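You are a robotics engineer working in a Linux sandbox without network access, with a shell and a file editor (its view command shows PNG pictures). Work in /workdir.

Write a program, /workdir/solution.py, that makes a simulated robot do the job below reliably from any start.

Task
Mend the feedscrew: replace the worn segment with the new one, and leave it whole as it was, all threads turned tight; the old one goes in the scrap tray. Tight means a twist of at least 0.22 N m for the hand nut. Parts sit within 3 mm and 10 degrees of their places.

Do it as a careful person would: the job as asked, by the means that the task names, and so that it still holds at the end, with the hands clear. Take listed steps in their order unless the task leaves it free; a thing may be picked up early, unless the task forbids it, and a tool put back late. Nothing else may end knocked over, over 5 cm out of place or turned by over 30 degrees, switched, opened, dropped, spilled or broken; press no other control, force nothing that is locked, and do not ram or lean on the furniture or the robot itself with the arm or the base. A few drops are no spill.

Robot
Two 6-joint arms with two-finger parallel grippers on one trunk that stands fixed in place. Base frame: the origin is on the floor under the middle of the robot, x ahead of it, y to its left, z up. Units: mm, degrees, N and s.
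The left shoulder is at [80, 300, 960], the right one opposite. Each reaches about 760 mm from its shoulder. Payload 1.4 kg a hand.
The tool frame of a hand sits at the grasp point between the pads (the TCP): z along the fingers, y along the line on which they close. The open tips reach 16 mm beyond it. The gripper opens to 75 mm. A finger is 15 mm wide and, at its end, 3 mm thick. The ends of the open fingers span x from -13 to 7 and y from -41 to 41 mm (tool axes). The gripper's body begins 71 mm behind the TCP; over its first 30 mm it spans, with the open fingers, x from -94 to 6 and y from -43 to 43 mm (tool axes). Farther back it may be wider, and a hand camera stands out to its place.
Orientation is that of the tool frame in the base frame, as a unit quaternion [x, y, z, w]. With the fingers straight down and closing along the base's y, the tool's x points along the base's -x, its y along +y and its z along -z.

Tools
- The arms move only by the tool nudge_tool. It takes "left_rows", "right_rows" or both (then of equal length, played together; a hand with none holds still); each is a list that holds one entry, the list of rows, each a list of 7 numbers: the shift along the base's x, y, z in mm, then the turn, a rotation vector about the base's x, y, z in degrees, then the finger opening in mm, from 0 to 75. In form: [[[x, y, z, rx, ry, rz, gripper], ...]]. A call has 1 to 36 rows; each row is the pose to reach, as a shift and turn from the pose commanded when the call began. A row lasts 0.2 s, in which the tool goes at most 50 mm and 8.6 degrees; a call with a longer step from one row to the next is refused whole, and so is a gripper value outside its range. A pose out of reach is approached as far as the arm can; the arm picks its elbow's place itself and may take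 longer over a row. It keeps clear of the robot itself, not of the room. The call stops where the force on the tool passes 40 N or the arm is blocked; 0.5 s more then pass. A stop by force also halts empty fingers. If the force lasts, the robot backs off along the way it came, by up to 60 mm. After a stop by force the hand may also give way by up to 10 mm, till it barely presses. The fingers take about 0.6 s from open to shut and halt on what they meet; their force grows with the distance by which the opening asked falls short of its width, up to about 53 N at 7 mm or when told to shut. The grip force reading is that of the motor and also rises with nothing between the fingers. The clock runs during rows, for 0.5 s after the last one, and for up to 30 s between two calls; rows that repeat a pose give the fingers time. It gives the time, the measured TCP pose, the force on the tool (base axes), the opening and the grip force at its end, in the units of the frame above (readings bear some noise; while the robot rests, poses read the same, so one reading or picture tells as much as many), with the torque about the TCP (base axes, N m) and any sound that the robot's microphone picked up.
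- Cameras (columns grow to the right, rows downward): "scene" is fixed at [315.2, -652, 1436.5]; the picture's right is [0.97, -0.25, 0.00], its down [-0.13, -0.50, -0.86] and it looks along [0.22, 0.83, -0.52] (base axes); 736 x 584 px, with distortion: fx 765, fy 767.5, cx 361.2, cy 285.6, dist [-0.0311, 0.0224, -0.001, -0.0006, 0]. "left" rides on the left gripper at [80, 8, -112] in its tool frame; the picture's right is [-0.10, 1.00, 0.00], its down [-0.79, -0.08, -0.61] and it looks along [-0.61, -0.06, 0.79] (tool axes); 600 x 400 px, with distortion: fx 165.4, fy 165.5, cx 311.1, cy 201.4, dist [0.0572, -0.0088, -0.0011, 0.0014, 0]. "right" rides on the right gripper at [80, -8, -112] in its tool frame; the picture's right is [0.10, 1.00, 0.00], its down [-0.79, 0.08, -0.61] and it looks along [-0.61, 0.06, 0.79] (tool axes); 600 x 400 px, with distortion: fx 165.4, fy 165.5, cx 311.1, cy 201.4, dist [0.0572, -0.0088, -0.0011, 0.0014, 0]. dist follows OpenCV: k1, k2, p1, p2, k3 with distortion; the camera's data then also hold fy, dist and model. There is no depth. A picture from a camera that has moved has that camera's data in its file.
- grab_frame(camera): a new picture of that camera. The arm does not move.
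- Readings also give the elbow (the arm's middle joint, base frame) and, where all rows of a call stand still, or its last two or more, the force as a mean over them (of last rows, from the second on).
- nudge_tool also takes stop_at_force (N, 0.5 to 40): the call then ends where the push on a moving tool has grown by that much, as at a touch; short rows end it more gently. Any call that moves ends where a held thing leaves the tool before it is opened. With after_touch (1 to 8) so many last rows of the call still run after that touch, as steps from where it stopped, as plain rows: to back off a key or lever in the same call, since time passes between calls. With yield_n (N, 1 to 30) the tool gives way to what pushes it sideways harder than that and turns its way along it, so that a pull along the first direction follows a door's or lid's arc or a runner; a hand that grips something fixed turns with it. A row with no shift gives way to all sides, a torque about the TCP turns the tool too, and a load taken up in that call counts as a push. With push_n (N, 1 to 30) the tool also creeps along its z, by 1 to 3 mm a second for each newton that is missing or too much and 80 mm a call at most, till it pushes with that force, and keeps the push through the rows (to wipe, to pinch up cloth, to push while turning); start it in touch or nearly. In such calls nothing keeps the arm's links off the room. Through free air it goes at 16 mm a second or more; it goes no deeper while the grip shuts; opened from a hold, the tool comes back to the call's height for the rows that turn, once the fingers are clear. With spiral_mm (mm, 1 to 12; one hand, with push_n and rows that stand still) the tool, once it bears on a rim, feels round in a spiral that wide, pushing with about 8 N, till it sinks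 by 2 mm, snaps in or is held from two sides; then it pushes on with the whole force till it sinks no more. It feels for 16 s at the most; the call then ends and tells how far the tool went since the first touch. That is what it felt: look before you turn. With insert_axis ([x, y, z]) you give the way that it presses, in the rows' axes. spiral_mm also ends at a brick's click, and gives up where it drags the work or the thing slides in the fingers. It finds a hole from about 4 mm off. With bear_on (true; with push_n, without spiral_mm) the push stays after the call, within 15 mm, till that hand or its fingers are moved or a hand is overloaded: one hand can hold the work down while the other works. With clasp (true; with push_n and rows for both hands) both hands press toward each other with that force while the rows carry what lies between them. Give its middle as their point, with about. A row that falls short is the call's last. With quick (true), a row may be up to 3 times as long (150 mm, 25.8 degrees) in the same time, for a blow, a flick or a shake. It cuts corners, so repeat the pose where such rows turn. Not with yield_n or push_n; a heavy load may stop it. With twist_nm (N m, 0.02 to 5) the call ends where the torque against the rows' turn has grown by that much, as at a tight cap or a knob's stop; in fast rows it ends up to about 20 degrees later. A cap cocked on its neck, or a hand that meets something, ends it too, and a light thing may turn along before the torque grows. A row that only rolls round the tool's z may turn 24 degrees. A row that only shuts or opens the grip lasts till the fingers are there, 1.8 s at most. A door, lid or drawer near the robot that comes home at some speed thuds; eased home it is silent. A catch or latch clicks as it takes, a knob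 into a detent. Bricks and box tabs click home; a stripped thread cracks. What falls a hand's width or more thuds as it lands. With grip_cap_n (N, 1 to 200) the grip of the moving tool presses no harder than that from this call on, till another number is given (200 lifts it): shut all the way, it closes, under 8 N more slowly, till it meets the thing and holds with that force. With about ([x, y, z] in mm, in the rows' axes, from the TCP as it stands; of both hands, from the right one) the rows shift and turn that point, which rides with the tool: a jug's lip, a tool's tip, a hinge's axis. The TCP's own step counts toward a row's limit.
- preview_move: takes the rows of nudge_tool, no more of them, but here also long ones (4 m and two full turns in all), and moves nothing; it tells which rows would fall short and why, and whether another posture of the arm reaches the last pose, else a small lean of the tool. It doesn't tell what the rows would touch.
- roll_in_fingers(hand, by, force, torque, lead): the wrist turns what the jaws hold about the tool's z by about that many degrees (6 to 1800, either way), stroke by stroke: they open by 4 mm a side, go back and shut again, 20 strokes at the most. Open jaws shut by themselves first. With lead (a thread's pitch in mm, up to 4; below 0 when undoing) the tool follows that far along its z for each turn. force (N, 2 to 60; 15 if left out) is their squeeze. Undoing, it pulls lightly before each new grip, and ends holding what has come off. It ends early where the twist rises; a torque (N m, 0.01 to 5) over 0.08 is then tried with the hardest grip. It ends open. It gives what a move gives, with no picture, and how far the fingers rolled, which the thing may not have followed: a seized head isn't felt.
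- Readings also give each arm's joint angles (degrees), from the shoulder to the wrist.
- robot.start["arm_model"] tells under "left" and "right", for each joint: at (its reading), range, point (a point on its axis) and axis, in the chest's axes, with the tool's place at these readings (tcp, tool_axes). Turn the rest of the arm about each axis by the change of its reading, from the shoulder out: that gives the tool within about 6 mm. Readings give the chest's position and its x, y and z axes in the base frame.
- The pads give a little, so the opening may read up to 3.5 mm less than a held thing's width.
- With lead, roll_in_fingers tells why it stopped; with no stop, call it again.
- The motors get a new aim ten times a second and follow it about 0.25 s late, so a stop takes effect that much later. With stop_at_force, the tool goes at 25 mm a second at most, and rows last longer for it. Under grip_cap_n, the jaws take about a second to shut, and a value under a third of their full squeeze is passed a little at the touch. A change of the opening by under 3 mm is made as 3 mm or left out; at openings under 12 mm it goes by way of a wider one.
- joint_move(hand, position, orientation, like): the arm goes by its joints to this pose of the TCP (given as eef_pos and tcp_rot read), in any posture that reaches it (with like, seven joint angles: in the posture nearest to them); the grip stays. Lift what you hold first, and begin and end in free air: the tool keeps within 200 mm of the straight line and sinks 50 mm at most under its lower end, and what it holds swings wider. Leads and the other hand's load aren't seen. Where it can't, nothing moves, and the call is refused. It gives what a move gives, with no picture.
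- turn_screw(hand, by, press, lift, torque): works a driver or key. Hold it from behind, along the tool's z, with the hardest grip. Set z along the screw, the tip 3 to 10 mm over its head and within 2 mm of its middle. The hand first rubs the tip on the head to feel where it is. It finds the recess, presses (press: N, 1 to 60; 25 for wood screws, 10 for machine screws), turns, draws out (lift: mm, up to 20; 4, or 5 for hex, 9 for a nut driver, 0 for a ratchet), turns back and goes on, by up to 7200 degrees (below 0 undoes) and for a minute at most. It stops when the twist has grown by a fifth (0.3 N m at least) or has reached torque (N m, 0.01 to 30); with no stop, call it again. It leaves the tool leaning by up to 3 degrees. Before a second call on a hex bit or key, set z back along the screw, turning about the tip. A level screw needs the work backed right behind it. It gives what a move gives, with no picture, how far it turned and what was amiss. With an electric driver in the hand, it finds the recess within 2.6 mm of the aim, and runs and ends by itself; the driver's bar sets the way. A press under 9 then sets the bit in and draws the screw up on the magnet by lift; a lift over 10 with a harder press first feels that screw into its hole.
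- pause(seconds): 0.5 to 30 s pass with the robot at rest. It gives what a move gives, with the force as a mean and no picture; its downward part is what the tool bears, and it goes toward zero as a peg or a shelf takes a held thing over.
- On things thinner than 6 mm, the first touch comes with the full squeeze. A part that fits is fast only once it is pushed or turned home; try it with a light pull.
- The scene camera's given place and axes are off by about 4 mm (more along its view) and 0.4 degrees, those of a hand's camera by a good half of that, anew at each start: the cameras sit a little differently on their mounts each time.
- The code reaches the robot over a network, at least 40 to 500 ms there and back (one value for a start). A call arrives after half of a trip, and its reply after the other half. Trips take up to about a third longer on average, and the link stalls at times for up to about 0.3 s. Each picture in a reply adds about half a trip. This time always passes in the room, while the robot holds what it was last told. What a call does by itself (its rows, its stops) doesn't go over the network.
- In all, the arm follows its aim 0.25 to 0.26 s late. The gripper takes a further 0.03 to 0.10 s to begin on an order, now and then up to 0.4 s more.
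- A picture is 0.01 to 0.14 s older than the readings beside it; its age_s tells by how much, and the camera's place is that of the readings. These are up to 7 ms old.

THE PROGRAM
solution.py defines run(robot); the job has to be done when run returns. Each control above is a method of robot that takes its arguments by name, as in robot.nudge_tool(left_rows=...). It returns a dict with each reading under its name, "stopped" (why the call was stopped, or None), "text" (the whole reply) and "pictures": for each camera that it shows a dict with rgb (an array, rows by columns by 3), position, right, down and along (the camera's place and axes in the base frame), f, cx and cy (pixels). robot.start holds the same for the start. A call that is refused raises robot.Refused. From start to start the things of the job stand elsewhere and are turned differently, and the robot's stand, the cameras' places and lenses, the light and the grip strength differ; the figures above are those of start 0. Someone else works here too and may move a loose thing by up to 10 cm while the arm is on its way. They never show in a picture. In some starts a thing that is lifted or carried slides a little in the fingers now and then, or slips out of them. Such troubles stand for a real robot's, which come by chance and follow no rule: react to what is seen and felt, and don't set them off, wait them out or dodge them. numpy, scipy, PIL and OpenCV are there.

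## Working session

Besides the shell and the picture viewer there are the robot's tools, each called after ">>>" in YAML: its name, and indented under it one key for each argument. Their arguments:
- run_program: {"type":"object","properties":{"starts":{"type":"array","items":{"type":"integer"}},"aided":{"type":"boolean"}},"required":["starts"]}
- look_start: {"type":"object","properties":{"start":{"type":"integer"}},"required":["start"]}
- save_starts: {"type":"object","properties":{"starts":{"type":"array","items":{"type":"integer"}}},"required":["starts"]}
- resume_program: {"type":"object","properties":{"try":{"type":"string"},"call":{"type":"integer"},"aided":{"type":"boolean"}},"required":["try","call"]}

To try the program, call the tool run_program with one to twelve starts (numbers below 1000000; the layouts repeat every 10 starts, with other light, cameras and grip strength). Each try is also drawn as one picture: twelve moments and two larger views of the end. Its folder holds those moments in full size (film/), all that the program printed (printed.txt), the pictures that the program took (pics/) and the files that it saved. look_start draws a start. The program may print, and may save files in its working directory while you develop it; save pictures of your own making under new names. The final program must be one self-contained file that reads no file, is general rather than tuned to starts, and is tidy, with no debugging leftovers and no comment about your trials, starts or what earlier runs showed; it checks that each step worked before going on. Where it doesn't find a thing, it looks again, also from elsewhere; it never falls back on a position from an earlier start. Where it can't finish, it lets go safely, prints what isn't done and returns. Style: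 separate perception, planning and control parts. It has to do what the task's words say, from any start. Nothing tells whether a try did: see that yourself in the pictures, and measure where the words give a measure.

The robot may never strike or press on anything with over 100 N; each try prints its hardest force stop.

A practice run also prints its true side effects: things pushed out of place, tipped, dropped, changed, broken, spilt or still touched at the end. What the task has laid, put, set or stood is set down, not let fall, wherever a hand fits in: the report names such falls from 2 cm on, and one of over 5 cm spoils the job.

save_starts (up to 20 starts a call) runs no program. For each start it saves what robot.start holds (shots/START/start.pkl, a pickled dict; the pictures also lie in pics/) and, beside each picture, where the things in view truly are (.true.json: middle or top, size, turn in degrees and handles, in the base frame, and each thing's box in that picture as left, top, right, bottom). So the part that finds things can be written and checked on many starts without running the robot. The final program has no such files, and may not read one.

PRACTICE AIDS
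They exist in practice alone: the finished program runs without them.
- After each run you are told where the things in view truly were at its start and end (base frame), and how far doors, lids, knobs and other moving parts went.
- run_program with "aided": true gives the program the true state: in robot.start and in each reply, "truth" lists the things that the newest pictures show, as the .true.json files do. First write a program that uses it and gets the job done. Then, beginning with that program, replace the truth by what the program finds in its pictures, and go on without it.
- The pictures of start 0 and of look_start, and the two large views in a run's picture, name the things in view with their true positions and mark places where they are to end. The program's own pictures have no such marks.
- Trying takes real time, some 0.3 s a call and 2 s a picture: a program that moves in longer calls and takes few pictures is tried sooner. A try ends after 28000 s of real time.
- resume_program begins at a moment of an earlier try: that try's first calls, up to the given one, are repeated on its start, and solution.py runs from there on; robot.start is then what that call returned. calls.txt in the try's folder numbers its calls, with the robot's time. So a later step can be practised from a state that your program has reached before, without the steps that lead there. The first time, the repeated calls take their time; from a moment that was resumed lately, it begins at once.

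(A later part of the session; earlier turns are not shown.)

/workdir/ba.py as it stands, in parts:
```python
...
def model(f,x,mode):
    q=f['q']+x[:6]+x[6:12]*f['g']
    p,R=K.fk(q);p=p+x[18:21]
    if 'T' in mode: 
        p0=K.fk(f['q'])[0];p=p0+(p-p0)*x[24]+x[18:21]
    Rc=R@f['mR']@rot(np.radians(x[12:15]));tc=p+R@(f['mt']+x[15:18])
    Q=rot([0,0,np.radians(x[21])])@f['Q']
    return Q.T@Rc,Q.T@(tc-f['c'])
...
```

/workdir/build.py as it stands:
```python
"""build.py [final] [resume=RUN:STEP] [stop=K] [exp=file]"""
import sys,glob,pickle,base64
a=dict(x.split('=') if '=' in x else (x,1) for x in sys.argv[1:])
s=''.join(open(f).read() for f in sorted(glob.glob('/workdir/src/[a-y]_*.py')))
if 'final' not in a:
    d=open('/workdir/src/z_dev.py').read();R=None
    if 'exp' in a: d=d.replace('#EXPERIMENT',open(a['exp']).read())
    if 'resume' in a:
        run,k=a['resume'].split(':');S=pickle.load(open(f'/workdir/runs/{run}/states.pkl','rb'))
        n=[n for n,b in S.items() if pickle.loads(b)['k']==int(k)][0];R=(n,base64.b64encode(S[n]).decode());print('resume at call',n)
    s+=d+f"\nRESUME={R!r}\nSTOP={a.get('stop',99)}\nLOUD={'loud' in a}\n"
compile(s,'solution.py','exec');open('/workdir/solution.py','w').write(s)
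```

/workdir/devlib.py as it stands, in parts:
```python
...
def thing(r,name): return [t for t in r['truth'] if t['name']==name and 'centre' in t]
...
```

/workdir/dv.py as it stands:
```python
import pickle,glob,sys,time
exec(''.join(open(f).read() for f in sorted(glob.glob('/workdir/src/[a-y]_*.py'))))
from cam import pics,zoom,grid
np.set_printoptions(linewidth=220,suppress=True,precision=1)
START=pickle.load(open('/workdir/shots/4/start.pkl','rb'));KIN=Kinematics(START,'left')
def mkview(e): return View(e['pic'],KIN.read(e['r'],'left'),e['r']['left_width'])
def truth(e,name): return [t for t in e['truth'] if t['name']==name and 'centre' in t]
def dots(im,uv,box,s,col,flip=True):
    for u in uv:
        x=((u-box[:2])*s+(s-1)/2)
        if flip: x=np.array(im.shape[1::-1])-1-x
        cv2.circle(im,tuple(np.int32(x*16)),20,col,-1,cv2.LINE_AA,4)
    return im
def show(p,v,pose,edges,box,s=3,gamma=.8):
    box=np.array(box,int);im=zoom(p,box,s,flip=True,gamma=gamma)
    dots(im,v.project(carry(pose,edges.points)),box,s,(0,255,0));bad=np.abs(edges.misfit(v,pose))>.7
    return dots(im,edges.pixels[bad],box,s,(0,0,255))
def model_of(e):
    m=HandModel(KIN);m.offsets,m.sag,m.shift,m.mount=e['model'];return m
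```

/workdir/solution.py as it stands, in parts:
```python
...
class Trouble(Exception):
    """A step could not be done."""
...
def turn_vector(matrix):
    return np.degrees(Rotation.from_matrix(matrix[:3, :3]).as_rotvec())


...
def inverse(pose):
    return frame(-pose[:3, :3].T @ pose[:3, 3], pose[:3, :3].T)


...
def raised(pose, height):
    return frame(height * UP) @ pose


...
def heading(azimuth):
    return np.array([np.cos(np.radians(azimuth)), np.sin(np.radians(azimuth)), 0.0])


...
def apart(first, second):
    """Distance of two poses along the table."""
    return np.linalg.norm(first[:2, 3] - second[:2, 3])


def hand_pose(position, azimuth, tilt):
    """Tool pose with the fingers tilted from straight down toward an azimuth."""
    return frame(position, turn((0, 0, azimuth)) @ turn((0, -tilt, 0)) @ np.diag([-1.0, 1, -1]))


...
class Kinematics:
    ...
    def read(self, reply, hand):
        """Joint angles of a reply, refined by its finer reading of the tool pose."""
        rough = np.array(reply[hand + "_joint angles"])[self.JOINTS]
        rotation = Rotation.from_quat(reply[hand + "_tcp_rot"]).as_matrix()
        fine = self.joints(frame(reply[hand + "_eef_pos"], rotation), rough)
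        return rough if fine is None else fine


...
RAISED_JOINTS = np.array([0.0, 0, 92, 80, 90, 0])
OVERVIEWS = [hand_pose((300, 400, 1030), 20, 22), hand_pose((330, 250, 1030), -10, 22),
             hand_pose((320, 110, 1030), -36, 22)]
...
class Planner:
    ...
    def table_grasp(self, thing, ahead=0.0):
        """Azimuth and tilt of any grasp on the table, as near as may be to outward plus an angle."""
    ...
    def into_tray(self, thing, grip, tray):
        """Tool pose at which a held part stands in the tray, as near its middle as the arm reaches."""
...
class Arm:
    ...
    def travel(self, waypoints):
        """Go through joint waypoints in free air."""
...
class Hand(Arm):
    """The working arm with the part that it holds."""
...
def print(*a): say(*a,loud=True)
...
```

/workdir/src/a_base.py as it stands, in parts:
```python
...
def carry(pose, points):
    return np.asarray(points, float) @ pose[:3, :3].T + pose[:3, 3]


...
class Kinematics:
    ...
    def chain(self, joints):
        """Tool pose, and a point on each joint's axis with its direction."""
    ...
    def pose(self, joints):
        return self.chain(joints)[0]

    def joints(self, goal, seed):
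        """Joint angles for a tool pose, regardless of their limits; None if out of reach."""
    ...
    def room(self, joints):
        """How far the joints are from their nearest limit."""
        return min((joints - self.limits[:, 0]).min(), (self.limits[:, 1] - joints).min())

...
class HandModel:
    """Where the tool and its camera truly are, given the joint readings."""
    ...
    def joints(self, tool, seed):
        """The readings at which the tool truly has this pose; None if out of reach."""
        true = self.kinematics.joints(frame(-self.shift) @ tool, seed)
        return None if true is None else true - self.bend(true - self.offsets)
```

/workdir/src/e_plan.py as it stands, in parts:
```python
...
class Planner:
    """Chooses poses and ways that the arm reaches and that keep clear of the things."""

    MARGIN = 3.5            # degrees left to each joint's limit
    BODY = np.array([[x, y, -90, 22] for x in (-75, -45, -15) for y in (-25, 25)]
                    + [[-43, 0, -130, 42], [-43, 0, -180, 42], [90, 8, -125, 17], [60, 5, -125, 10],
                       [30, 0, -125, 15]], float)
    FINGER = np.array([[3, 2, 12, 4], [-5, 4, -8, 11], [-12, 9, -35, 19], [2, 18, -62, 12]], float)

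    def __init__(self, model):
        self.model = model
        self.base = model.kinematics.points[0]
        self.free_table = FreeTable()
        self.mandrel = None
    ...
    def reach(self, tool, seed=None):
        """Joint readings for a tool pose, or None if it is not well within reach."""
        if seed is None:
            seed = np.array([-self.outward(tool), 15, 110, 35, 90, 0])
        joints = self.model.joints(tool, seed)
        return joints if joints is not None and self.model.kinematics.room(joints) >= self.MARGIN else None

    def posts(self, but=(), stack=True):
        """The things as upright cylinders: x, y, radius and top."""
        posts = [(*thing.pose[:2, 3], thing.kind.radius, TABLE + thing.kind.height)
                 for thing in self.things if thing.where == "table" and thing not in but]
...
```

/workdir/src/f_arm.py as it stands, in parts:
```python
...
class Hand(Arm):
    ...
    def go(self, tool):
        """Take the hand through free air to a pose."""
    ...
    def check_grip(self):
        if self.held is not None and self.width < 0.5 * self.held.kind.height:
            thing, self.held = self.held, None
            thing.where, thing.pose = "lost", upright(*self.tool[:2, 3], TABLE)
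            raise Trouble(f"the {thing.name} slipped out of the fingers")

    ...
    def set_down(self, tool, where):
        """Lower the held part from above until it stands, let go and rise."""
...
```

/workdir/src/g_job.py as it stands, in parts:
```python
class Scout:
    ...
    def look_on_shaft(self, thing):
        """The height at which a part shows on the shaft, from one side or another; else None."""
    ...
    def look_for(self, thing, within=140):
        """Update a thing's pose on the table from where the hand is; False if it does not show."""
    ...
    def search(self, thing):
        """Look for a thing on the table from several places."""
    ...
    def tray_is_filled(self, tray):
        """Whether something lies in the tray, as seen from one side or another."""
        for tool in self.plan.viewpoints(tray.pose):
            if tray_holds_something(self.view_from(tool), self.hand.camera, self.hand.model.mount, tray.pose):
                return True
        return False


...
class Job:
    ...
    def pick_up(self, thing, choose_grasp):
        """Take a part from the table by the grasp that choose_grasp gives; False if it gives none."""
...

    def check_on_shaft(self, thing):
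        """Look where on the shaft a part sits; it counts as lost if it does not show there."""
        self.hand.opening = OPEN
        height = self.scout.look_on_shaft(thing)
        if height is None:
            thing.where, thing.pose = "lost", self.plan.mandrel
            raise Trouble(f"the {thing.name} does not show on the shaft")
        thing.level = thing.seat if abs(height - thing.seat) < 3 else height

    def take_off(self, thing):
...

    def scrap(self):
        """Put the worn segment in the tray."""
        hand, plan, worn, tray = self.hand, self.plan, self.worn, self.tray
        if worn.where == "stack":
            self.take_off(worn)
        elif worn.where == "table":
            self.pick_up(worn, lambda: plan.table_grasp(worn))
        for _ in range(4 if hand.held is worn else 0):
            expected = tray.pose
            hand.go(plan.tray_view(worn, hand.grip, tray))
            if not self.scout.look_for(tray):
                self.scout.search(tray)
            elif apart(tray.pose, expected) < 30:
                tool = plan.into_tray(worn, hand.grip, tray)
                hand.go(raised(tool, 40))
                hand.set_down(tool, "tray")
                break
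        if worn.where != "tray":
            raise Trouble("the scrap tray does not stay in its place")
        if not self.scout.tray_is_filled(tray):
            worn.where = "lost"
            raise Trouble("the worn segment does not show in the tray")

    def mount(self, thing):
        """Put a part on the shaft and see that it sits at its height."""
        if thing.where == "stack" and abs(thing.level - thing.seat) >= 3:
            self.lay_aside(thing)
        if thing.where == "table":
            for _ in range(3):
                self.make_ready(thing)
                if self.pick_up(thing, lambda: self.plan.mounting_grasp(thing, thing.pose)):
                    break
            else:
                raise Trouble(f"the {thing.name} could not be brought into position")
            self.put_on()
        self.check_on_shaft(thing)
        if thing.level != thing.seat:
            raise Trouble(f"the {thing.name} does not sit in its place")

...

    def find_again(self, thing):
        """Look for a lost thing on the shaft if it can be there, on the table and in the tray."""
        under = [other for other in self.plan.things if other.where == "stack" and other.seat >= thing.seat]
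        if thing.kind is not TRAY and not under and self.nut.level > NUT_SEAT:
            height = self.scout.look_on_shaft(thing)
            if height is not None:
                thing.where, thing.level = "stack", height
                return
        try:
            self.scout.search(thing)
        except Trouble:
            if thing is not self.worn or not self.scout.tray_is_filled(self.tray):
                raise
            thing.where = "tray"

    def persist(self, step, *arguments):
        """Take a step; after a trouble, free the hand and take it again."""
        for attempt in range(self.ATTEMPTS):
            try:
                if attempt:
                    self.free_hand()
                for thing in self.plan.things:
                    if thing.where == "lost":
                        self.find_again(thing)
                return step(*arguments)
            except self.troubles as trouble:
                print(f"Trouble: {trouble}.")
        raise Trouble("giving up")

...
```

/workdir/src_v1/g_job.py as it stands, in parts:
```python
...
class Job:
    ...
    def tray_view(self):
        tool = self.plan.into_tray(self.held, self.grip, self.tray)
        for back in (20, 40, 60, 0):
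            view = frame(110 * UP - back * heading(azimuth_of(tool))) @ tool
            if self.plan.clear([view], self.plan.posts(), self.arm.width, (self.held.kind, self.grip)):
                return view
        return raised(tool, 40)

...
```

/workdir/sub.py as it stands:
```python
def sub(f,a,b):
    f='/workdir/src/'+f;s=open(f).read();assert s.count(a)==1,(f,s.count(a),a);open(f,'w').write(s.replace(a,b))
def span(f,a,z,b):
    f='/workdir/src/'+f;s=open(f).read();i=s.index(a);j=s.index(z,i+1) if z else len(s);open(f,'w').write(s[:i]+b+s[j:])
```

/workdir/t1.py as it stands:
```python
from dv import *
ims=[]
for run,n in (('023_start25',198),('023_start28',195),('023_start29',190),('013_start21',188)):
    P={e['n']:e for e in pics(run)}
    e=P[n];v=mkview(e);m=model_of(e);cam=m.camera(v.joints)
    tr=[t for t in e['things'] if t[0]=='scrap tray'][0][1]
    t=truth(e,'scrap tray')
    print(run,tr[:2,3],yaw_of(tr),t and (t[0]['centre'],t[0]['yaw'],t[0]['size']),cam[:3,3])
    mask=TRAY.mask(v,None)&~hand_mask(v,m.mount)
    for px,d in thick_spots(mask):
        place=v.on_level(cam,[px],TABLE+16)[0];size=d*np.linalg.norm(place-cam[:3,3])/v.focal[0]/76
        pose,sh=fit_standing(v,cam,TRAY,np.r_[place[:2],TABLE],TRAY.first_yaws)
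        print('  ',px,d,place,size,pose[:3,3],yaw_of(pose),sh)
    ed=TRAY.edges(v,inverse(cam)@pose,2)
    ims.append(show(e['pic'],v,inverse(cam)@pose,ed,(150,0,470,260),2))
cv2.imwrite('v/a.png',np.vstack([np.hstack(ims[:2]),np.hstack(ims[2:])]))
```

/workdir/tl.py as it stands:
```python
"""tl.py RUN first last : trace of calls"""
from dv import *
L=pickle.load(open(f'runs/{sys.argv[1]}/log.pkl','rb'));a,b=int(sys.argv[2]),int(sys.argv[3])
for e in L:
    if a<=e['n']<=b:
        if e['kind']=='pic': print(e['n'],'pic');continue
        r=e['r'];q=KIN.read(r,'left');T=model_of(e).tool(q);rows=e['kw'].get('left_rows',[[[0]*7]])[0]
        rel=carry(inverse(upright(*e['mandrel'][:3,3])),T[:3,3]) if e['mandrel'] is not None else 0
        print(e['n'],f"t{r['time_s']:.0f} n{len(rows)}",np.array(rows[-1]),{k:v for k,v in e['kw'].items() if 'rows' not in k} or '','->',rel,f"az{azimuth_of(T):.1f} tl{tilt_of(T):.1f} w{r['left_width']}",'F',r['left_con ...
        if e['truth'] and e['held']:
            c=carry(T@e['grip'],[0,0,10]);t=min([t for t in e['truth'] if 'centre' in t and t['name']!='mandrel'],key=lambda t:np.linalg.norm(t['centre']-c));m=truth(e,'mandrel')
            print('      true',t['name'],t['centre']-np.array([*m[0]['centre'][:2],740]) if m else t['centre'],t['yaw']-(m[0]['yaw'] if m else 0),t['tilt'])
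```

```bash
    inside = [(x, y, TRAY_FLOOR + 14) for x in range(-44, 45, 4) for y in range(-34, 35, 4)]
    pixels = view.project(carry(inverse(camera) @ tray, inside))
    seen = view.shows(pixels) & (sample(hand_mask(view, mount) * 1.0, pixels) == 0)
    foreign = sample(view.red, pixels[seen]) < 0.45
    return seen.mean() > 0.6 and 0.15 < foreign.mean() < 0.8
E
cat > src/z_dev.py <<'E'


# ---------------- DEV HARNESS ----------------
import pickle, base64, traceback, time as _time, builtins
np.set_printoptions(linewidth=200,suppress=True,precision=1)
LOG=[];STATES={};TRUTH={};JOB=[None];PX=[None];LINES=[];WATCH={}
def say(*a,loud=False):
    s=' '.join(map(str,(f'{PX[0].n}@{PX[0].t:.0f}',*a)));LINES.append(s)
    if loud or LOUD: builtins.print(s[:170])
def print(*a): say(*a,loud=True)
class Proxy:
    def __init__(s,robot): s.r=robot;s.start=robot.start;s.Refused=robot.Refused;s.n=0;s.t=0;s.note(robot.start)
    def note(s,r):
        s.t=r.get('time_s',s.t)
        if r.get('truth'): TRUTH['now']=[t for t in r['truth'] if 'centre' in t]
    def __getattr__(s,name):
        def call(**kw):
            r=getattr(s.r,name)(**kw);s.n+=1;s.note(r)
            e=dict(kind='move',n=s.n,name=name,kw=kw,r={k:v for k,v in r.items() if k!='pictures'},truth=r.get('truth'),tag=TRUTH.get('step'))
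            j=JOB[0]
            if name=='grab_frame':
                p=dict(r['pictures'][kw['camera']]);p['rgb']=cv2.imencode('.png',p['rgb'])[1];e.update(kind='pic',cam=kw['camera'],pic=p)
            if j is not None:
                h=j.hand;m=h.model;e.update(model=(m.offsets,m.sag,m.shift,m.mount),held=h.held and h.held.name,grip=h.grip,mandrel=j.plan.mandrel,things=[(t.name,t.pose,t.where) for t in j.plan.things])
            LOG.append(e)
            extra=[l[:130] for l in r['text'].split('\n') if l and (not l.startswith(('left_','right_','time','chest','stopped: None','truth','left joints allow','right joints allow')))]
            if name!='grab_frame' and (r['stopped'] or extra): say('  !',r['stopped'] and r['stopped'][:80],[x for x in extra if not x.startswith('stopped')],loud='twist_nm' not in kw)
            return r
        return call
def true_of(name,near):
    name='segment' if 'segment' in name and 'worn' not in name else name
    c=[t for t in TRUTH.get('now',[]) if t['name']==name]
    return min(c,key=lambda t:np.linalg.norm(np.array(t['centre'])-near)) if c else None
def versus(name,pose,height):
    c=carry(pose,[0,0,height/2]);t=true_of(name,c)
    return '' if t is None else f"err {c-t['centre']} yaw {wrap(yaw_of(pose)+90-t['yaw']):.0f} tilt {t['tilt']}"
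def hook(cls,name,after):
    f=getattr(cls,name)
    def g(self,*a,**k):
        r=f(self,*a,**k);after(self,r,*a);return r
    setattr(cls,name,g)
def chg(h):
    c,share=h.last_change;return f'{carry(c,h.grip[:3,3])-h.grip[:3,3]} {turn_vector(c)} sh {share:.2f}'
hook(Job,'survey',lambda j,r:say('survey',j.scout.misfits,versus('mandrel',j.plan.mandrel,172),j.hand.model.offsets,'new',versus('segment',j.new.pose,28),'tray',versus('scrap tray',j.tray.pose,28)))
hook(Scout,'look_at_mandrel',lambda j,r,*a:say(' mandrel',versus('mandrel',j.plan.mandrel,172)))
hook(Scout,'look_on_shaft',lambda j,r,t:say(' on shaft',t.name,r and round(r-t.seat,1)))
hook(Scout,'look_for',lambda j,r,t,*a:say(' look',t.name,r,t.pose[:2,3],versus(t.name,t.pose,t.kind.height),loud=not r))
hook(Scout,'notice_newcomer',lambda j,r,p:r and say(' newcomer',loud=True))
hook(Hand,'has_slid',lambda h,r,v:say(' grip change',chg(h),versus(h.held.name,h.tool@h.grip,h.held.kind.height)))
hook(Hand,'shut_on',lambda h,r,t:say(' shut',t.name,r,'w',h.width,f'az {azimuth_of(h.tool)-h.plan.outward(h.tool):.0f} u {SEGMENT.low_crest(azimuth_of(h.tool)-yaw_of(t.pose)):.1f}',r and f'seen {h.seen_grip[:3,3]-h.grip[:3,3]} {turn_vector(h.seen_grip@inverse(h.grip))}',loud=not r))
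hook(Hand,'let_go',lambda h,r,w:say(' let go',w,h.tool[:3,3]))
hook(Job,'put_on',lambda j,r,*a:say(' put on lag',round(j.lag,1),[(t['name'][:3],int(t['centre'][2]),int(t['yaw'])) for t in TRUTH.get('now',[]) if np.linalg.norm(t['centre'][:2]-j.plan.mandrel[:2,3])<20]))
hook(NutTurner,'pull_up',lambda j,r:say(' pull up',r,round(j.lag,1),j.twist,round(j.nut.level,1),loud=True))
def snapshot(job,k):
    h=job.hand
    d=dict(hand={k:v for k,v in vars(h).items() if k not in('kinematics','model','robot','reply','plan','held')},
           model={k:v for k,v in vars(h.model).items() if k!='kinematics'},kin=vars(h.kinematics),table=np.packbits(job.plan.free_table.bare),mandrel=job.plan.mandrel,
           things=[(t.name,type(t.kind).__name__,t.pose,t.where,t.seat,t.level) for t in job.plan.things],k=k)
    STATES[PX[0].n]=pickle.dumps(d)
def restore(job,b):
    d=pickle.loads(b);h=job.hand;vars(h).update(d['hand'])
    vars(h.model).update(d['model']);vars(h.kinematics).update(d['kin']);h.take(job.robot.start);job.plan.mandrel=d['mandrel']
    ft=job.plan.free_table;ft.bare=np.unpackbits(d['table'])[:ft.bare.size].reshape(ft.SHAPE)>0;ft.room=ft.CELL*cv2.distanceTransform(ft.bare.astype(np.uint8),cv2.DIST_L2,5)
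    K={type(k).__name__:k for k in(SEGMENT,WORN,COLLAR,NUT,TRAY)};T=job.plan.things=[Thing(n,K[k],*rest) for n,k,*rest in d['things']]
    job.nut,*job.above,job.worn,job.new,job.tray=T;h.held=next((t for t in T if t.where=='hand'),None);return d['k']
def experiment(job): return False
#EXPERIMENT
def run(robot):
    PX[0]=robot=Proxy(robot);job=JOB[0]=Job(robot);t0=_time.process_time()
    try:
        first=0
        if RESUME: robot.n=RESUME[0];first=restore(job,base64.b64decode(RESUME[1]))
        else: job.persist(job.survey)
        if experiment(job): return
        for k,(name,*step) in enumerate(job.steps()):
            if k<first: continue
            if k>=STOP: return
            snapshot(job,k);TRUTH['step']=name;say(f'== {k}',name);job.persist(*step)
        job.withdraw();print('DONE')
    except Trouble: print('GAVE UP at',TRUTH.get('step'))
    except Exception: builtins.print(traceback.format_exc(limit=-2)[-500:])
    finally:
        pickle.dump(LOG,open('log.pkl','wb'));pickle.dump(STATES,open('states.pkl','wb'));say('end cpu',round(_time.process_time()-t0));open('trace.txt','w').write('\n'.join(LINES)+'\n')
E
sed -i "s|STOP={a.get('stop',99)}\\\\n|STOP={a.get('stop',99)}\\\\nLOUD={'loud' in a}\\\\n|" build.py; tail -4 build.py; python build.py; python -m pyflakes solution.py 2>&1 | head
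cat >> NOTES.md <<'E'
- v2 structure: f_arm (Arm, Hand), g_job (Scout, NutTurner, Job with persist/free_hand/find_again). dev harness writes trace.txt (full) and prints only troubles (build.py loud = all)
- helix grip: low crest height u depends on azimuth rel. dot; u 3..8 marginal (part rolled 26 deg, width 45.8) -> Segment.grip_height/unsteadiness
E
```

```text
        run,k=a['resume'].split(':');S=pickle.load(open(f'/workdir/runs/{run}/states.pkl','rb'))
        n=[n for n,b in S.items() if pickle.loads(b)['k']==int(k)][0];R=(n,base64.b64encode(S[n]).decode());print('resume at call',n)
    s+=d+f"\nRESUME={R!r}\nSTOP={a.get('stop',99)}\nLOUD={'loud' in a}\n"
compile(s,'solution.py','exec');open('/workdir/solution.py','w').write(s)
python3.13: No module named pyflakes
```

```bash
cd /workdir; cat > ed.py <<'E'
from sub import *
sub('f_arm.py','self.width < 0.5 * self.held.kind.height','self.width < 0.6 * self.held.kind.width')
span('g_job.py','    def find_again','    def persist','''    def find_again(self, thing):
        """Look for a lost thing: on the shaft if it can be there, in the tray and on the table."""
        covered = any(other.where == "stack" and other.seat >= thing.seat for other in self.plan.things)
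        height = None if covered or thing is self.tray else self.scout.look_on_shaft(thing)
        if height is not None:
            thing.where, thing.level = "stack", height
        elif thing is self.worn and self.scout.tray_is_filled(self.tray):
            thing.where = "tray"
        else:
            self.scout.search(thing)

''')
span('g_job.py','    def scrap(self)','    def mount(self','''    def scrap(self):
        """Put the worn segment in the tray and see that it lies there."""
        worn = self.worn
        if worn.where == "stack":
            self.take_off(worn)
        elif worn.where == "table":
            self.pick_up(worn, lambda: self.plan.table_grasp(worn))
        if worn.where == "hand":
            self.lay_in_tray()
        if not self.scout.tray_is_filled(self.tray):
            worn.where = "lost"
            raise Trouble("the worn segment does not show in the tray")

''')
sub('g_job.py','''    def check_on_shaft(self''','''    def lay_in_tray(self):
        hand, plan, tray = self.hand, self.plan, self.tray
        for _ in range(4):
            expected = tray.pose
            hand.go(plan.tray_view(hand.held, hand.grip, tray))
            if not self.scout.look_for(tray):
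                self.scout.search(tray)
            elif apart(tray.pose, expected) < 30:
                tool = plan.into_tray(hand.held, hand.grip, tray)
                hand.go(raised(tool, 40))
                return hand.set_down(tool, "tray")
        raise Trouble("the scrap tray does not stay in its place")

    def check_on_shaft(self''')
E
python ed.py; python build.py; cat > undefined.py <<'E'
import ast,builtins,sys
t=ast.parse(open('/workdir/solution.py').read())
st={n.id for n in ast.walk(t) if isinstance(n,ast.Name) and not isinstance(n.ctx,ast.Load)}|{n.name for n in ast.walk(t) if isinstance(n,(ast.FunctionDef,ast.ClassDef))}|{a.arg for a in ast.walk(t) if isinstance(a,ast.arg)}|{(a.asname or a.name) for a in ast.walk(t) if isinstance(a,ast.alias)}|{h.name for h in ast.walk(t) if isinstance(h,ast.ExceptHandler)}
ld={n.id for n in ast.walk(t) if isinstance(n,ast.Name) and isinstance(n.ctx,ast.Load)}
at={n.attr for n in ast.walk(t) if isinstance(n,ast.Attribute) and isinstance(n.ctx,ast.Load)}
sa={n.attr for n in ast.walk(t) if isinstance(n,ast.Attribute) and not isinstance(n.ctx,ast.Load)}
print('undefined',ld-st-set(dir(builtins)));print('unused',{x for x in (st|sa)-ld-at if x})
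own={n.attr for n in ast.walk(t) if isinstance(n,ast.Attribute) and (getattr(n.value,'id',None) in('self','hand','plan','thing','kind') or getattr(n.value,'attr',None) in('hand','plan','scout','kind'))}
print('unknown attrs',own-st-sa)
E
python undefined.py; sed -i 's/^for run,n in/for run,n in/' t1.py; python t1.py
```

```text
undefined set()
unused {'__len__', '_', 'lean_of', 'run', 'WATCH', '__getattr__', '__add__'}
unknown attrs set()
023_start25 [ 557.6 -196.4] 120.48258375969482 ([556.0, -192.0, 754.0], -59.0, [120.0, 100.0, 28.0]) [449.2 -59.3 889.4]
   [307.  77.] 51.59429 [ 543.5 -174.4  756. ] 0.8204018580942612 [ 557.  -195.7  745. ] 120.71786901164737 0.9
023_start28 [ 592.2 -157.7] 112.1209007228226 ([590.0, -153.0, 754.0], -67.0, [120.0, 100.0, 28.0]) [456.3 -31.4 894.1]
   [313.  84.] 44.974903 [ 578.7 -134.5  756. ] 0.7564379109907765 [ 591.5 -156.6  743. ] 112.92036881940057 0.9
023_start29 [ 460.4 -129.9] 52.338010177064184 ([464.0, -129.0, 754.0], -127.0, [120.0, 100.0, 28.0]) [376.1  16.2 891.3]
   [318.  84.] 39.62288 [ 470.3 -112.6  756. ] 0.6592921539922395 [ 460.6 -131.   743.4] 51.79209340254581 0.8666666666666667
013_start21 [618.7  11.5] 96.8593721630835 ([621.0, 6.0, 754.0], -83.0, [120.0, 100.0, 28.0]) [473.7  91.9 894.3]
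   [311.  79.] 42.311592 [613.8  24.5 756. ] 0.7001037811846897 [621.9   3.7 741.6] 96.40820898926141 0.8166666666666667
```

>>> run_program:
  starts: [32]
  aided: true

```text
start 32: the program ran to its end; ended at 128 s after 95 calls; force stops 0; side effects: none; picture: runs/025_start32/film.png
truly, at the start (base frame, mm): mandrel middle [426.0, 221.0, 826.0], turned -58.0 degrees; segment middle [426.0, 221.0, 782.0], turned -58.0 degrees; segment middle [331.0, 330.0, 754.0], turned 175.0 degrees; segment middle [426.0, 221.0, 839.0], turned -58.0 degrees; segment middle [426.0, 221.0, 867.0], turned -58.0 degrees; end collar middle [426.0, 221.0, 889.0], turned -58.0 degrees; hand nut middle [426.0, 221.0, 909.0], turned -58.0 degrees; worn segment middle [426.0, 221.0, 810.0], turned -58.0 degrees; scrap tray top [508.0, -3.0, 744.0], turned -62.0 degrees; lab beaker middle [450.0, -460.0, 917.0], turned -90.0 degrees; cap middle [620.0, -350.0, 999.0], turned -90.0 degrees; top left counter drawer middle [522.0, -520.0, 744.0], slid to 0.0 (shut 0.0, open 445.0); lab bottle middle [620.0, -350.0, 938.0], turned -90.0 degrees; green plug middle [607.0, 435.0, 747.0], turned -180.0 degrees
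truly, at the end (base frame, mm): mandrel middle [426.0, 221.0, 826.0], turned -58.0 degrees; segment middle [426.0, 221.0, 782.0], turned -58.0 degrees; segment middle [331.0, 330.0, 754.0], turned 175.0 degrees; segment middle [426.0, 221.0, 839.0], turned -58.0 degrees; segment middle [426.0, 221.0, 867.0], turned -58.0 degrees; end collar middle [426.0, 221.0, 889.0], turned -58.0 degrees; hand nut middle [426.0, 221.0, 909.0], turned -58.0 degrees; worn segment middle [426.0, 221.0, 810.0], turned -58.0 degrees; scrap tray top [508.0, -3.0, 744.0], turned -62.0 degrees; lab beaker middle [450.0, -460.0, 917.0], turned -90.0 degrees; scrap tray middle [508.0, -3.0, 754.0], turned -62.0 degrees; cap middle [620.0, -350.0, 999.0], turned -90.0 degrees; green plug middle [607.0, 435.0, 747.0], turned -180.0 degrees; top left counter drawer middle [522.0, -520.0, 744.0], slid to 0.0 (shut 0.0, open 445.0); lab bottle middle [620.0, -350.0, 938.0], turned -90.0 degrees; yellow plug middle [649.0, 427.0, 747.0], turned 0.0 degrees
truly, parts that move: top left counter drawer slides from 0 (shut) to 445 (open) mm: 0 at the start, 0 to 0 on the way, 0 at the end
15@20   ! None ["left hand out of reach, approached as far as the arm can: row 4 (row 4: the arm would meet the robot's body; short by 8.0 mm and 0"]
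15@20 Trouble: the hand does not get to its place.
31@42   ! None ["left hand out of reach, approached as far as the arm can: row 5 (row 5: the arm would meet the robot's body; short by 11.0 mm and "]
31@42 Trouble: the hand does not get to its place.
47@63   ! None ["left hand out of reach, approached as far as the arm can: row 4 (row 4: the arm would meet the robot's body; short by 5.0 mm and 0"]
47@63 Trouble: the hand does not get to its place.
63@85   ! None ["left hand out of reach, approached as far as the arm can: row 5 (row 5: the arm would meet the robot's body; short by 11.0 mm and "]
63@85 Trouble: the hand does not get to its place.
79@106   ! None ["left hand out of reach, approached as far as the arm can: row 4 (row 4: the arm would meet the robot's body; short by 4.0 mm and 0"]
79@106 Trouble: the hand does not get to its place.
95@128   ! None ["left hand out of reach, approached as far as the arm can: row 4 (row 4: the arm would meet the robot's body; short by 5.0 mm and 0"]
95@128 Trouble: the hand does not get to its place.
95@128 GAVE UP at None
```

```bash
cd /workdir; python tl.py 025_start32 13 15 q | cut -c1-260; python - <<'E'
from dv import *
L=pickle.load(open('runs/025_start32/log.pkl','rb'))
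e=L[14];print(e['r']['text'][:900]);q=KIN.read(e['r'],'left');T,P,A=KIN.chain(q);print(q,T[:3,3],P)
print({k:v for k,v in START['arm_model'].items() if k not in('left','right')},START['arm_model']['left']['range'])
E
grep -n "preview" -r runs/00[1-9]*/calls.txt | head -3; ls *.py
```

```text
13 t18 n8 [-13.4 -46.   53.    2.8   6.7  30.7  75. ]  -> [-83.9  17.6 189.9] az-12.4 tl35.3 w74.9 F [1.0, 0.0, -1.2] Mz -0.06 q [ 15.1 -18.4 135.4  26.4  95.    3.3] 
14 pic
15 t20 n6 [-82.9  18.5 -65.9  -0.1  -0.    0.   75. ]  -> [-154.8   33.6  143.7] az-12.4 tl35.2 w74.9 F [2.6, 0.8, 1.4] Mz -0.09 q [ 16.4 -35.3 154.9  23.9  95.8   4.4] 
time_s: 20.5
left_eef_pos: [272.5, 251.7, 887.5]
left_tcp_rot: [0.083, 0.945, -0.009, 0.316]
left_contact_force: [2.6, 0.8, 1.4]
left_moment: [0.01, 0.09, -0.09]
left_width: 74.9
left_gripper_force: 0.1
left_joint angles: [16.3, -35.2, 0.0, 154.9, 23.9, 95.8, 4.4]
left_elbow: [-66.9, 337.1, 1176.1]
left hand out of reach, approached as far as the arm can: row 4 (row 4: the arm would meet the robot's body; short by 8.0 mm and 0.0 degrees)
right_eef_pos: [237.0, -463.7, 1034.8]
right_tcp_rot: [0.003, 1.0, -0.008, 0.001]
right_contact_force: [0.0, 0.4, -0.4]
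right_moment: [0.05, -0.03, -0.02]
right_width: 74.9
right_gripper_force: 0.1
right_joint angles: [-36.1, 1.2, 0.0, 90.8, 87.3, 90.7, -35.8]
right_elbow: [81.0, -315.0, 1224.2]
left joints allow a turn about the tool's z of: [130.0, -120.0]
chest position: [-0.2, -0.1, 959.9]
chest axes: [[1.0, 0.0, 0.0], [0.0, 1.0, 0.0], [0.0, 0.0, 1.0
[ 16.4 -35.3 154.9  23.9  95.8   4.4] [272.5 251.7 887.5] [[  60.1  300.   919.1]
 [  79.3  294.3  960. ]
 [ -66.9  337.2 1175.6]
 [ 165.8  269.  1106.4]
 [ 238.5  247.7 1070.4]
 [ 229.   254.2 1018.6]]
{} [[-148.0, 173.0], [-88.0, 118.0], [0.0, 0.0], [2.0, 175.0], [-88.0, 88.0], [2.0, 178.0], [-118.0, 118.0]]
runs/002_start4/calls.txt:2:2 1.5 s preview_move
runs/002_start4/calls.txt:3:3 1.6 s preview_move
an1.py
an2.py
ba.py
ba2.py
ba3.py
build.py
cam.py
crop.py
devlib.py
dv.py
e1.py
e2.py
e3.py
e4.py
e5.py
e6.py
e7.py
ed.py
fing.py
fing2.py
fitv.py
geo.py
kin.py
reach.py
solution.py
sub.py
t1.py
t2.py
t3.py
tl.py
undefined.py
x1.py
```

View /workdir/runs/025_start32/film.png

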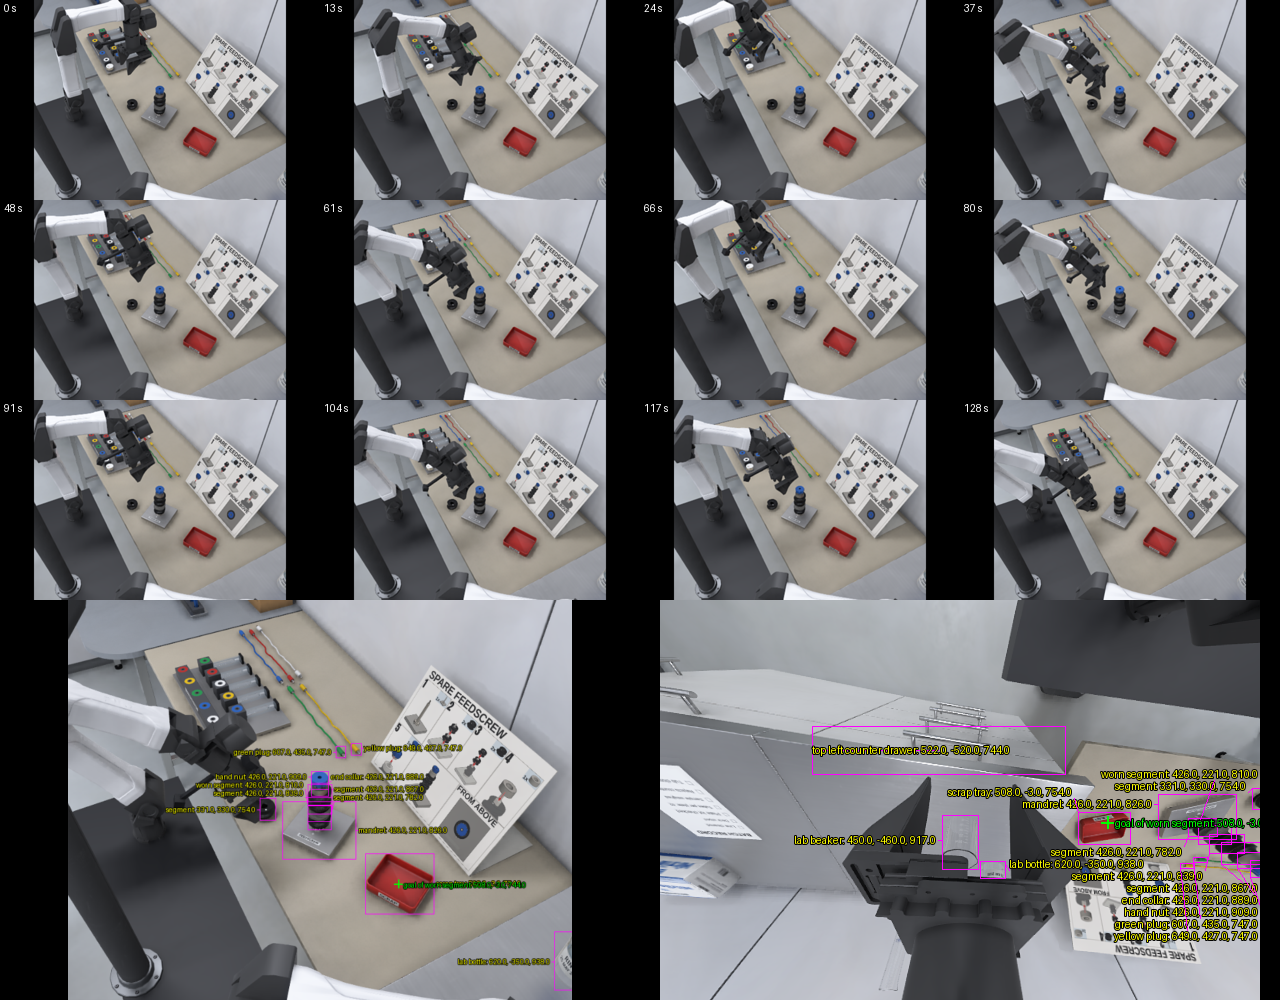

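```bash
cd /workdir; cat > solution_probe.txt <<'E'
import re,pickle
def run(robot):
    h=Hand(robot);h.travel([RAISED_JOINTS]);h.go(OVERVIEWS[1]);out=[]
    base=h.plan.base
    for az in (15,-15,-45):
      for z in (755,820,880,940):
        for tilt in (20,35,50):
          for sw in (0,-40,40):
            if az!=-15 and sw: continue
            rs=np.arange(420,140,-9.)
            tools=[hand_pose(np.r_[base[:2],z]+r*heading(az),az+sw,tilt) for r in rs]
            rows=[[*map(float,t[:3,3]-h.commanded[:3,3]),*map(float,turn_vector(t@inverse(h.commanded))),75.] for t in tools]
            r=robot.preview_move(left_rows=[rows]);out.append((az,z,tilt,sw,rs,r['text']))
    pickle.dump(out,open('probe.pkl','wb'))
E
python build.py final; cat solution_probe.txt >> solution.py
```

```text
(no output)
```

>>> run_program:
  starts: [32]
  aided: true

```text
start 32: the program ran to its end; ended at 8 s after 62 calls; force stops 0; side effects: none; picture: runs/026_start32/film.png
truly, at the start (base frame, mm): mandrel middle [426.0, 221.0, 826.0], turned -58.0 degrees; segment middle [426.0, 221.0, 782.0], turned -58.0 degrees; segment middle [331.0, 330.0, 754.0], turned 175.0 degrees; segment middle [426.0, 221.0, 839.0], turned -58.0 degrees; segment middle [426.0, 221.0, 867.0], turned -58.0 degrees; end collar middle [426.0, 221.0, 889.0], turned -58.0 degrees; hand nut middle [426.0, 221.0, 909.0], turned -58.0 degrees; worn segment middle [426.0, 221.0, 810.0], turned -58.0 degrees; scrap tray top [508.0, -3.0, 744.0], turned -62.0 degrees; lab beaker middle [450.0, -460.0, 917.0], turned -90.0 degrees; cap middle [620.0, -350.0, 999.0], turned -90.0 degrees; top left counter drawer middle [522.0, -520.0, 744.0], slid to 0.0 (shut 0.0, open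 445.0); lab bottle middle [620.0, -350.0, 938.0], turned -90.0 degrees; green plug middle [607.0, 435.0, 747.0], turned -180.0 degrees
truly, at the end (base frame, mm): mandrel middle [426.0, 221.0, 826.0], turned -58.0 degrees; segment middle [426.0, 221.0, 782.0], turned -58.0 degrees; segment middle [331.0, 330.0, 754.0], turned 175.0 degrees; segment middle [426.0, 221.0, 839.0], turned -58.0 degrees; segment middle [426.0, 221.0, 867.0], turned -58.0 degrees; end collar middle [426.0, 221.0, 889.0], turned -58.0 degrees; hand nut middle [426.0, 221.0, 909.0], turned -58.0 degrees; worn segment middle [426.0, 221.0, 810.0], turned -58.0 degrees; scrap tray top [508.0, -3.0, 744.0], turned -62.0 degrees; lab beaker middle [450.0, -460.0, 917.0], turned -90.0 degrees; cap middle [620.0, -350.0, 999.0], turned -90.0 degrees; top left counter drawer middle [522.0, -520.0, 744.0], slid to 0.0 (shut 0.0, open 445.0); lab bottle middle [620.0, -350.0, 938.0], turned -90.0 degrees; scrap tray middle [508.0, -3.0, 754.0], turned -62.0 degrees; green plug middle [607.0, 435.0, 747.0], turned -180.0 degrees
truly, parts that move: top left counter drawer slides from 0 (shut) to 445 (open) mm: 0 at the start, 0 to 0 on the way, 0 at the end
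```

```bash
cd /workdir; python - <<'E'
import pickle
o=pickle.load(open('runs/026_start32/probe.pkl','rb'))
for k in (0,4,20): print(o[k][:4],o[k][5][-700:],'\n')
E
```

```text
(15, 755, 20, 0) left hand would fall short: row 21, 22, 23, 24, 25, 26, 27, 28, 29, 30, 31, 32 (row 21: the arm would meet the robot's body; short by 10.0 mm and 0.0 degrees; no clear posture reaches the last pose from here; it does with the tool turned by [-8.0, 29.0, 0.0] degrees about the base axes) 

(15, 820, 35, 0) left hand would fall short: row 21, 22, 23, 24, 25, 26, 27, 28, 29, 30, 31, 32 (row 21: the arm would meet the robot's body; short by 12.0 mm and 0.0 degrees; no clear posture reaches the last pose from here) 

(-15, 755, 50, 40) left hand would fall short: row 22, 23, 24, 25, 26, 27, 28, 29, 30, 31, 32 (row 22: the arm would meet the robot's body; short by 7.0 mm and 0.0 degrees; no clear posture reaches the last pose from here) 
```

```bash
cd /workdir; cat > t4.py <<'E'
from dv import *
import re
o=pickle.load(open('runs/026_start32/probe.pkl','rb'));pl=Planner(HandModel(KIN));rows=[]
for az,z,tilt,sw,rs,t in o:
    m=re.search(r"\(row (\d+): ([^;]*)",t)
    if not m or 'body' not in m[2]: continue
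    r=rs[int(m[1])-1]+4.5;T=hand_pose(np.r_[pl.base[:2],z]+r*heading(az),az+sw,tilt)
    q=KIN.joints(T,[-az,15,110,35,90,0]);c=carry(T,(90,8,-125))-pl.base;b=carry(T,(-40,0,-150))-pl.base
    print(f"{az},{z},{tilt},{sw}: r{r:.0f} cam r{np.hypot(*c[:2]):.0f} z{c[2]:.0f} x{c[0]:.0f} q2 {q[1]:.0f} q3 {q[2]:.0f}",end=' | ')
E
python t4.py
```

```text
15,755,20,0: r244 cam r117 z-77 x111 q2 14 q3 151 | 15,755,35,0: r262 cam r117 z-113 x111 q2 14 q3 162 | 15,820,20,0: r182 cam r55 z-12 x50 q2 -18 q3 158 | 15,820,35,0: r244 cam r99 z-48 x94 q2 -13 q3 161 | 15,820,50,0: r272 cam r118 z-88 x112 q2 -9 q3 170 | 15,880,20,0: r208 cam r82 z48 x76 q2 -20 q3 144 | 15,880,35,0: r218 cam r73 z12 x68 q2 -33 q3 155 | 15,880,50,0: r208 cam r55 z-28 x51 q2 -55 q3 169 | 15,940,20,0: r172 cam r46 z108 x42 q2 -32 q3 137 | 15,940,35,0: r218 cam r73 z72 x68 q2 -36 q3 142 | 15,940,50,0: r226 cam r73 z32 x68 q2 -50 q3 154 | -15,755,20,0: r244 cam r117 z-77 x115 q2 14 q3 151 | -15,755,20,-40: r190 cam r132 z-77 x118 q2 6 q3 161 | -15,755,20,40: r244 cam r161 z-77 x117 q2 15 q3 149 | -15,755,35,0: r262 cam r117 z-113 x115 q2 14 q3 162 | -15,755,35,-40: r200 cam r136 z-113 x116 q2 6 q3 169 | -15,755,35,40: r254 cam r162 z-113 x110 q2 14 q3 157 | -15,755,50,-40: r190 cam r131 z-153 x102 q2 15 q3 176 | -15,755,50,40: r236 cam r146 z-153 x85 q2 19 q3 168 | -15,820,20,0: r172 cam r46 z-12 x46 q2 -21 q3 160 | -15,820,20,-40: r164 cam r113 z-12 x91 q2 -21 q3 159 | -15,820,20,40: r154 cam r92 z-12 x30 q2 -24 q3 161 | -15,820,35,0: r244 cam r99 z-48 x98 q2 -13 q3 161 | -15,820,35,-40: r190 cam r130 z-48 x107 q2 -21 q3 163 | -15,820,35,40: r236 cam r148 z-48 x92 q2 -9 q3 155 | -15,820,50,0: r262 cam r109 z-88 x107 q2 -11 q3 172 | -15,820,50,-40: r200 cam r136 z-88 x111 q2 -19 q3 169 | -15,820,50,40: r262 cam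 r168 z-88 x111 q2 -3 q3 160 | -15,880,20,0: r208 cam r82 z48 x80 q2 -20 q3 144 | -15,880,35,0: r218 cam r73 z12 x72 q2 -33 q3 155 | -15,880,50,0: r200 cam r47 z-28 x46 q2 -59 q3 169 | -15,880,50,40: r182 cam r110 z-28 x33 q2 -38 q3 160 | -15,940,20,0: r172 cam r46 z108 x46 q2 -32 q3 137 | -15,940,35,0: r218 cam r73 z72 x72 q2 -36 q3 142 | -15,940,50,0: r226 cam r73 z32 x72 q2 -50 q3 154 | -45,755,20,0: r280 cam r153 z-77 x114 q2 19 q3 143 | -45,755,35,0: r298 cam r153 z-113 x114 q2 18 q3 154 | -45,755,50,0: r272 cam r118 z-153 x89 q2 28 q3 172 | -45,820,20,0: r226 cam r99 z-12 x76 q2 -6 q3 150 | -45,820,35,0: r290 cam r144 z-48 x108 q2 -2 q3 151 | -45,820,50,0: r308 cam r154 z-88 x114 q2 0 q3 162 | -45,880,20,0: r208 cam r82 z48 x63 q2 -20 q3 144 | -45,880,35,0: r218 cam r73 z12 x57 q2 -33 q3 155 | -45,880,50,0: r218 cam r64 z-28 x51 q2 -50 q3 168 | -45,940,20,0: r172 cam r46 z108 x38 q2 -32 q3 137 | -45,940,35,0: r218 cam r73 z72 x57 q2 -36 q3 142 | -45,940,50,0: r226 cam r73 z32 x57 q2 -50 q3 154 | 
```

```bash
cd /workdir; cat > ed.py <<'E'
from sub import *
sub('e_plan.py','''        joints = self.model.joints(tool, seed)
        return joints if joints is not None and self.model.kinematics.room(joints) >= self.MARGIN else None
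''','''        joints = self.model.joints(tool, seed)
        if joints is None or self.model.kinematics.room(joints) < self.MARGIN:
            return None
        ahead, _, above = carry(self.model.kinematics.pose(joints), self.CAMERA) - self.base
        return joints if ahead > np.interp(above, *self.TRUNK) else None
''')
sub('e_plan.py','''    BODY = np.array([[x, y, -90, 22] for x in (-75, -45, -15) for y in (-25, 25)]
                    + [[-43, 0, -130, 42], [-43, 0, -180, 42], [90, 8, -125, 17], [60''','''    CAMERA = (90, 8, -125)
    TRUNK = [-40, 10], [126, 86]        # heights over the arm's base, and the camera's least distance ahead
    # The gripper as balls in the tool's frame: x, y, z and radius.
    BODY = np.array([[x, y, -90, 22] for x in (-75, -45, -15) for y in (-25, 25)]
                    + [[-43, 0, -130, 42], [-43, 0, -180, 42], [*CAMERA, 17], [60''')
E
python ed.py; python build.py
```

```text
(no output)
```

>>> run_program:
  starts: [32]
  aided: true

```text
start 32: the program ran to its end; ended at 1049 s after 443 calls; force stops 0; side effects: none; picture: runs/027_start32/film.png
truly, at the start (base frame, mm): mandrel middle [426.0, 221.0, 826.0], turned -58.0 degrees; segment middle [426.0, 221.0, 782.0], turned -58.0 degrees; segment middle [331.0, 330.0, 754.0], turned 175.0 degrees; segment middle [426.0, 221.0, 839.0], turned -58.0 degrees; segment middle [426.0, 221.0, 867.0], turned -58.0 degrees; end collar middle [426.0, 221.0, 889.0], turned -58.0 degrees; hand nut middle [426.0, 221.0, 909.0], turned -58.0 degrees; worn segment middle [426.0, 221.0, 810.0], turned -58.0 degrees; scrap tray top [508.0, -3.0, 744.0], turned -62.0 degrees; lab beaker middle [450.0, -460.0, 917.0], turned -90.0 degrees;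 cap middle [620.0, -350.0, 999.0], turned -90.0 degrees; top left counter drawer middle [522.0, -520.0, 744.0], slid to 0.0 (shut 0.0, open 445.0); lab bottle middle [620.0, -350.0, 938.0], turned -90.0 degrees; green plug middle [607.0, 435.0, 747.0], turned -180.0 degrees
truly, at the end (base frame, mm): mandrel middle [426.0, 221.0, 826.0], turned -58.0 degrees; segment middle [426.0, 221.0, 782.0], turned -58.0 degrees; segment middle [426.0, 221.0, 810.0], turned 121.0 degrees; segment middle [426.0, 221.0, 839.0], turned -61.0 degrees; segment middle [426.0, 221.0, 867.0], turned -59.0 degrees; end collar middle [427.0, 221.0, 889.0], turned -57.0 degrees; hand nut middle [426.0, 221.0, 909.0], turned 151.0 degrees; worn segment middle [511.0, -6.0, 758.0], turned -60.0 degrees; scrap tray top [508.0, -3.0, 744.0], turned -62.0 degrees; lab beaker middle [450.0, -460.0, 917.0], turned -90.0 degrees; cap middle [620.0, -350.0, 999.0], turned -90.0 degrees; top left counter drawer middle [522.0, -520.0, 744.0], slid to 0.0 (shut 0.0, open 445.0); lab bottle middle [620.0, -350.0, 938.0], turned -90.0 degrees; scrap tray middle [508.0, -3.0, 754.0], turned -62.0 degrees; green plug middle [607.0, 435.0, 747.0], turned -180.0 degrees
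truly, parts that move: top left counter drawer slides from 0 (shut) to 445 (open) mm: 0 at the start, 0 to 0 on the way, 0 at the end
436@1039  pull up True 2.9 0.44 157.3
443@1048 DONE
```

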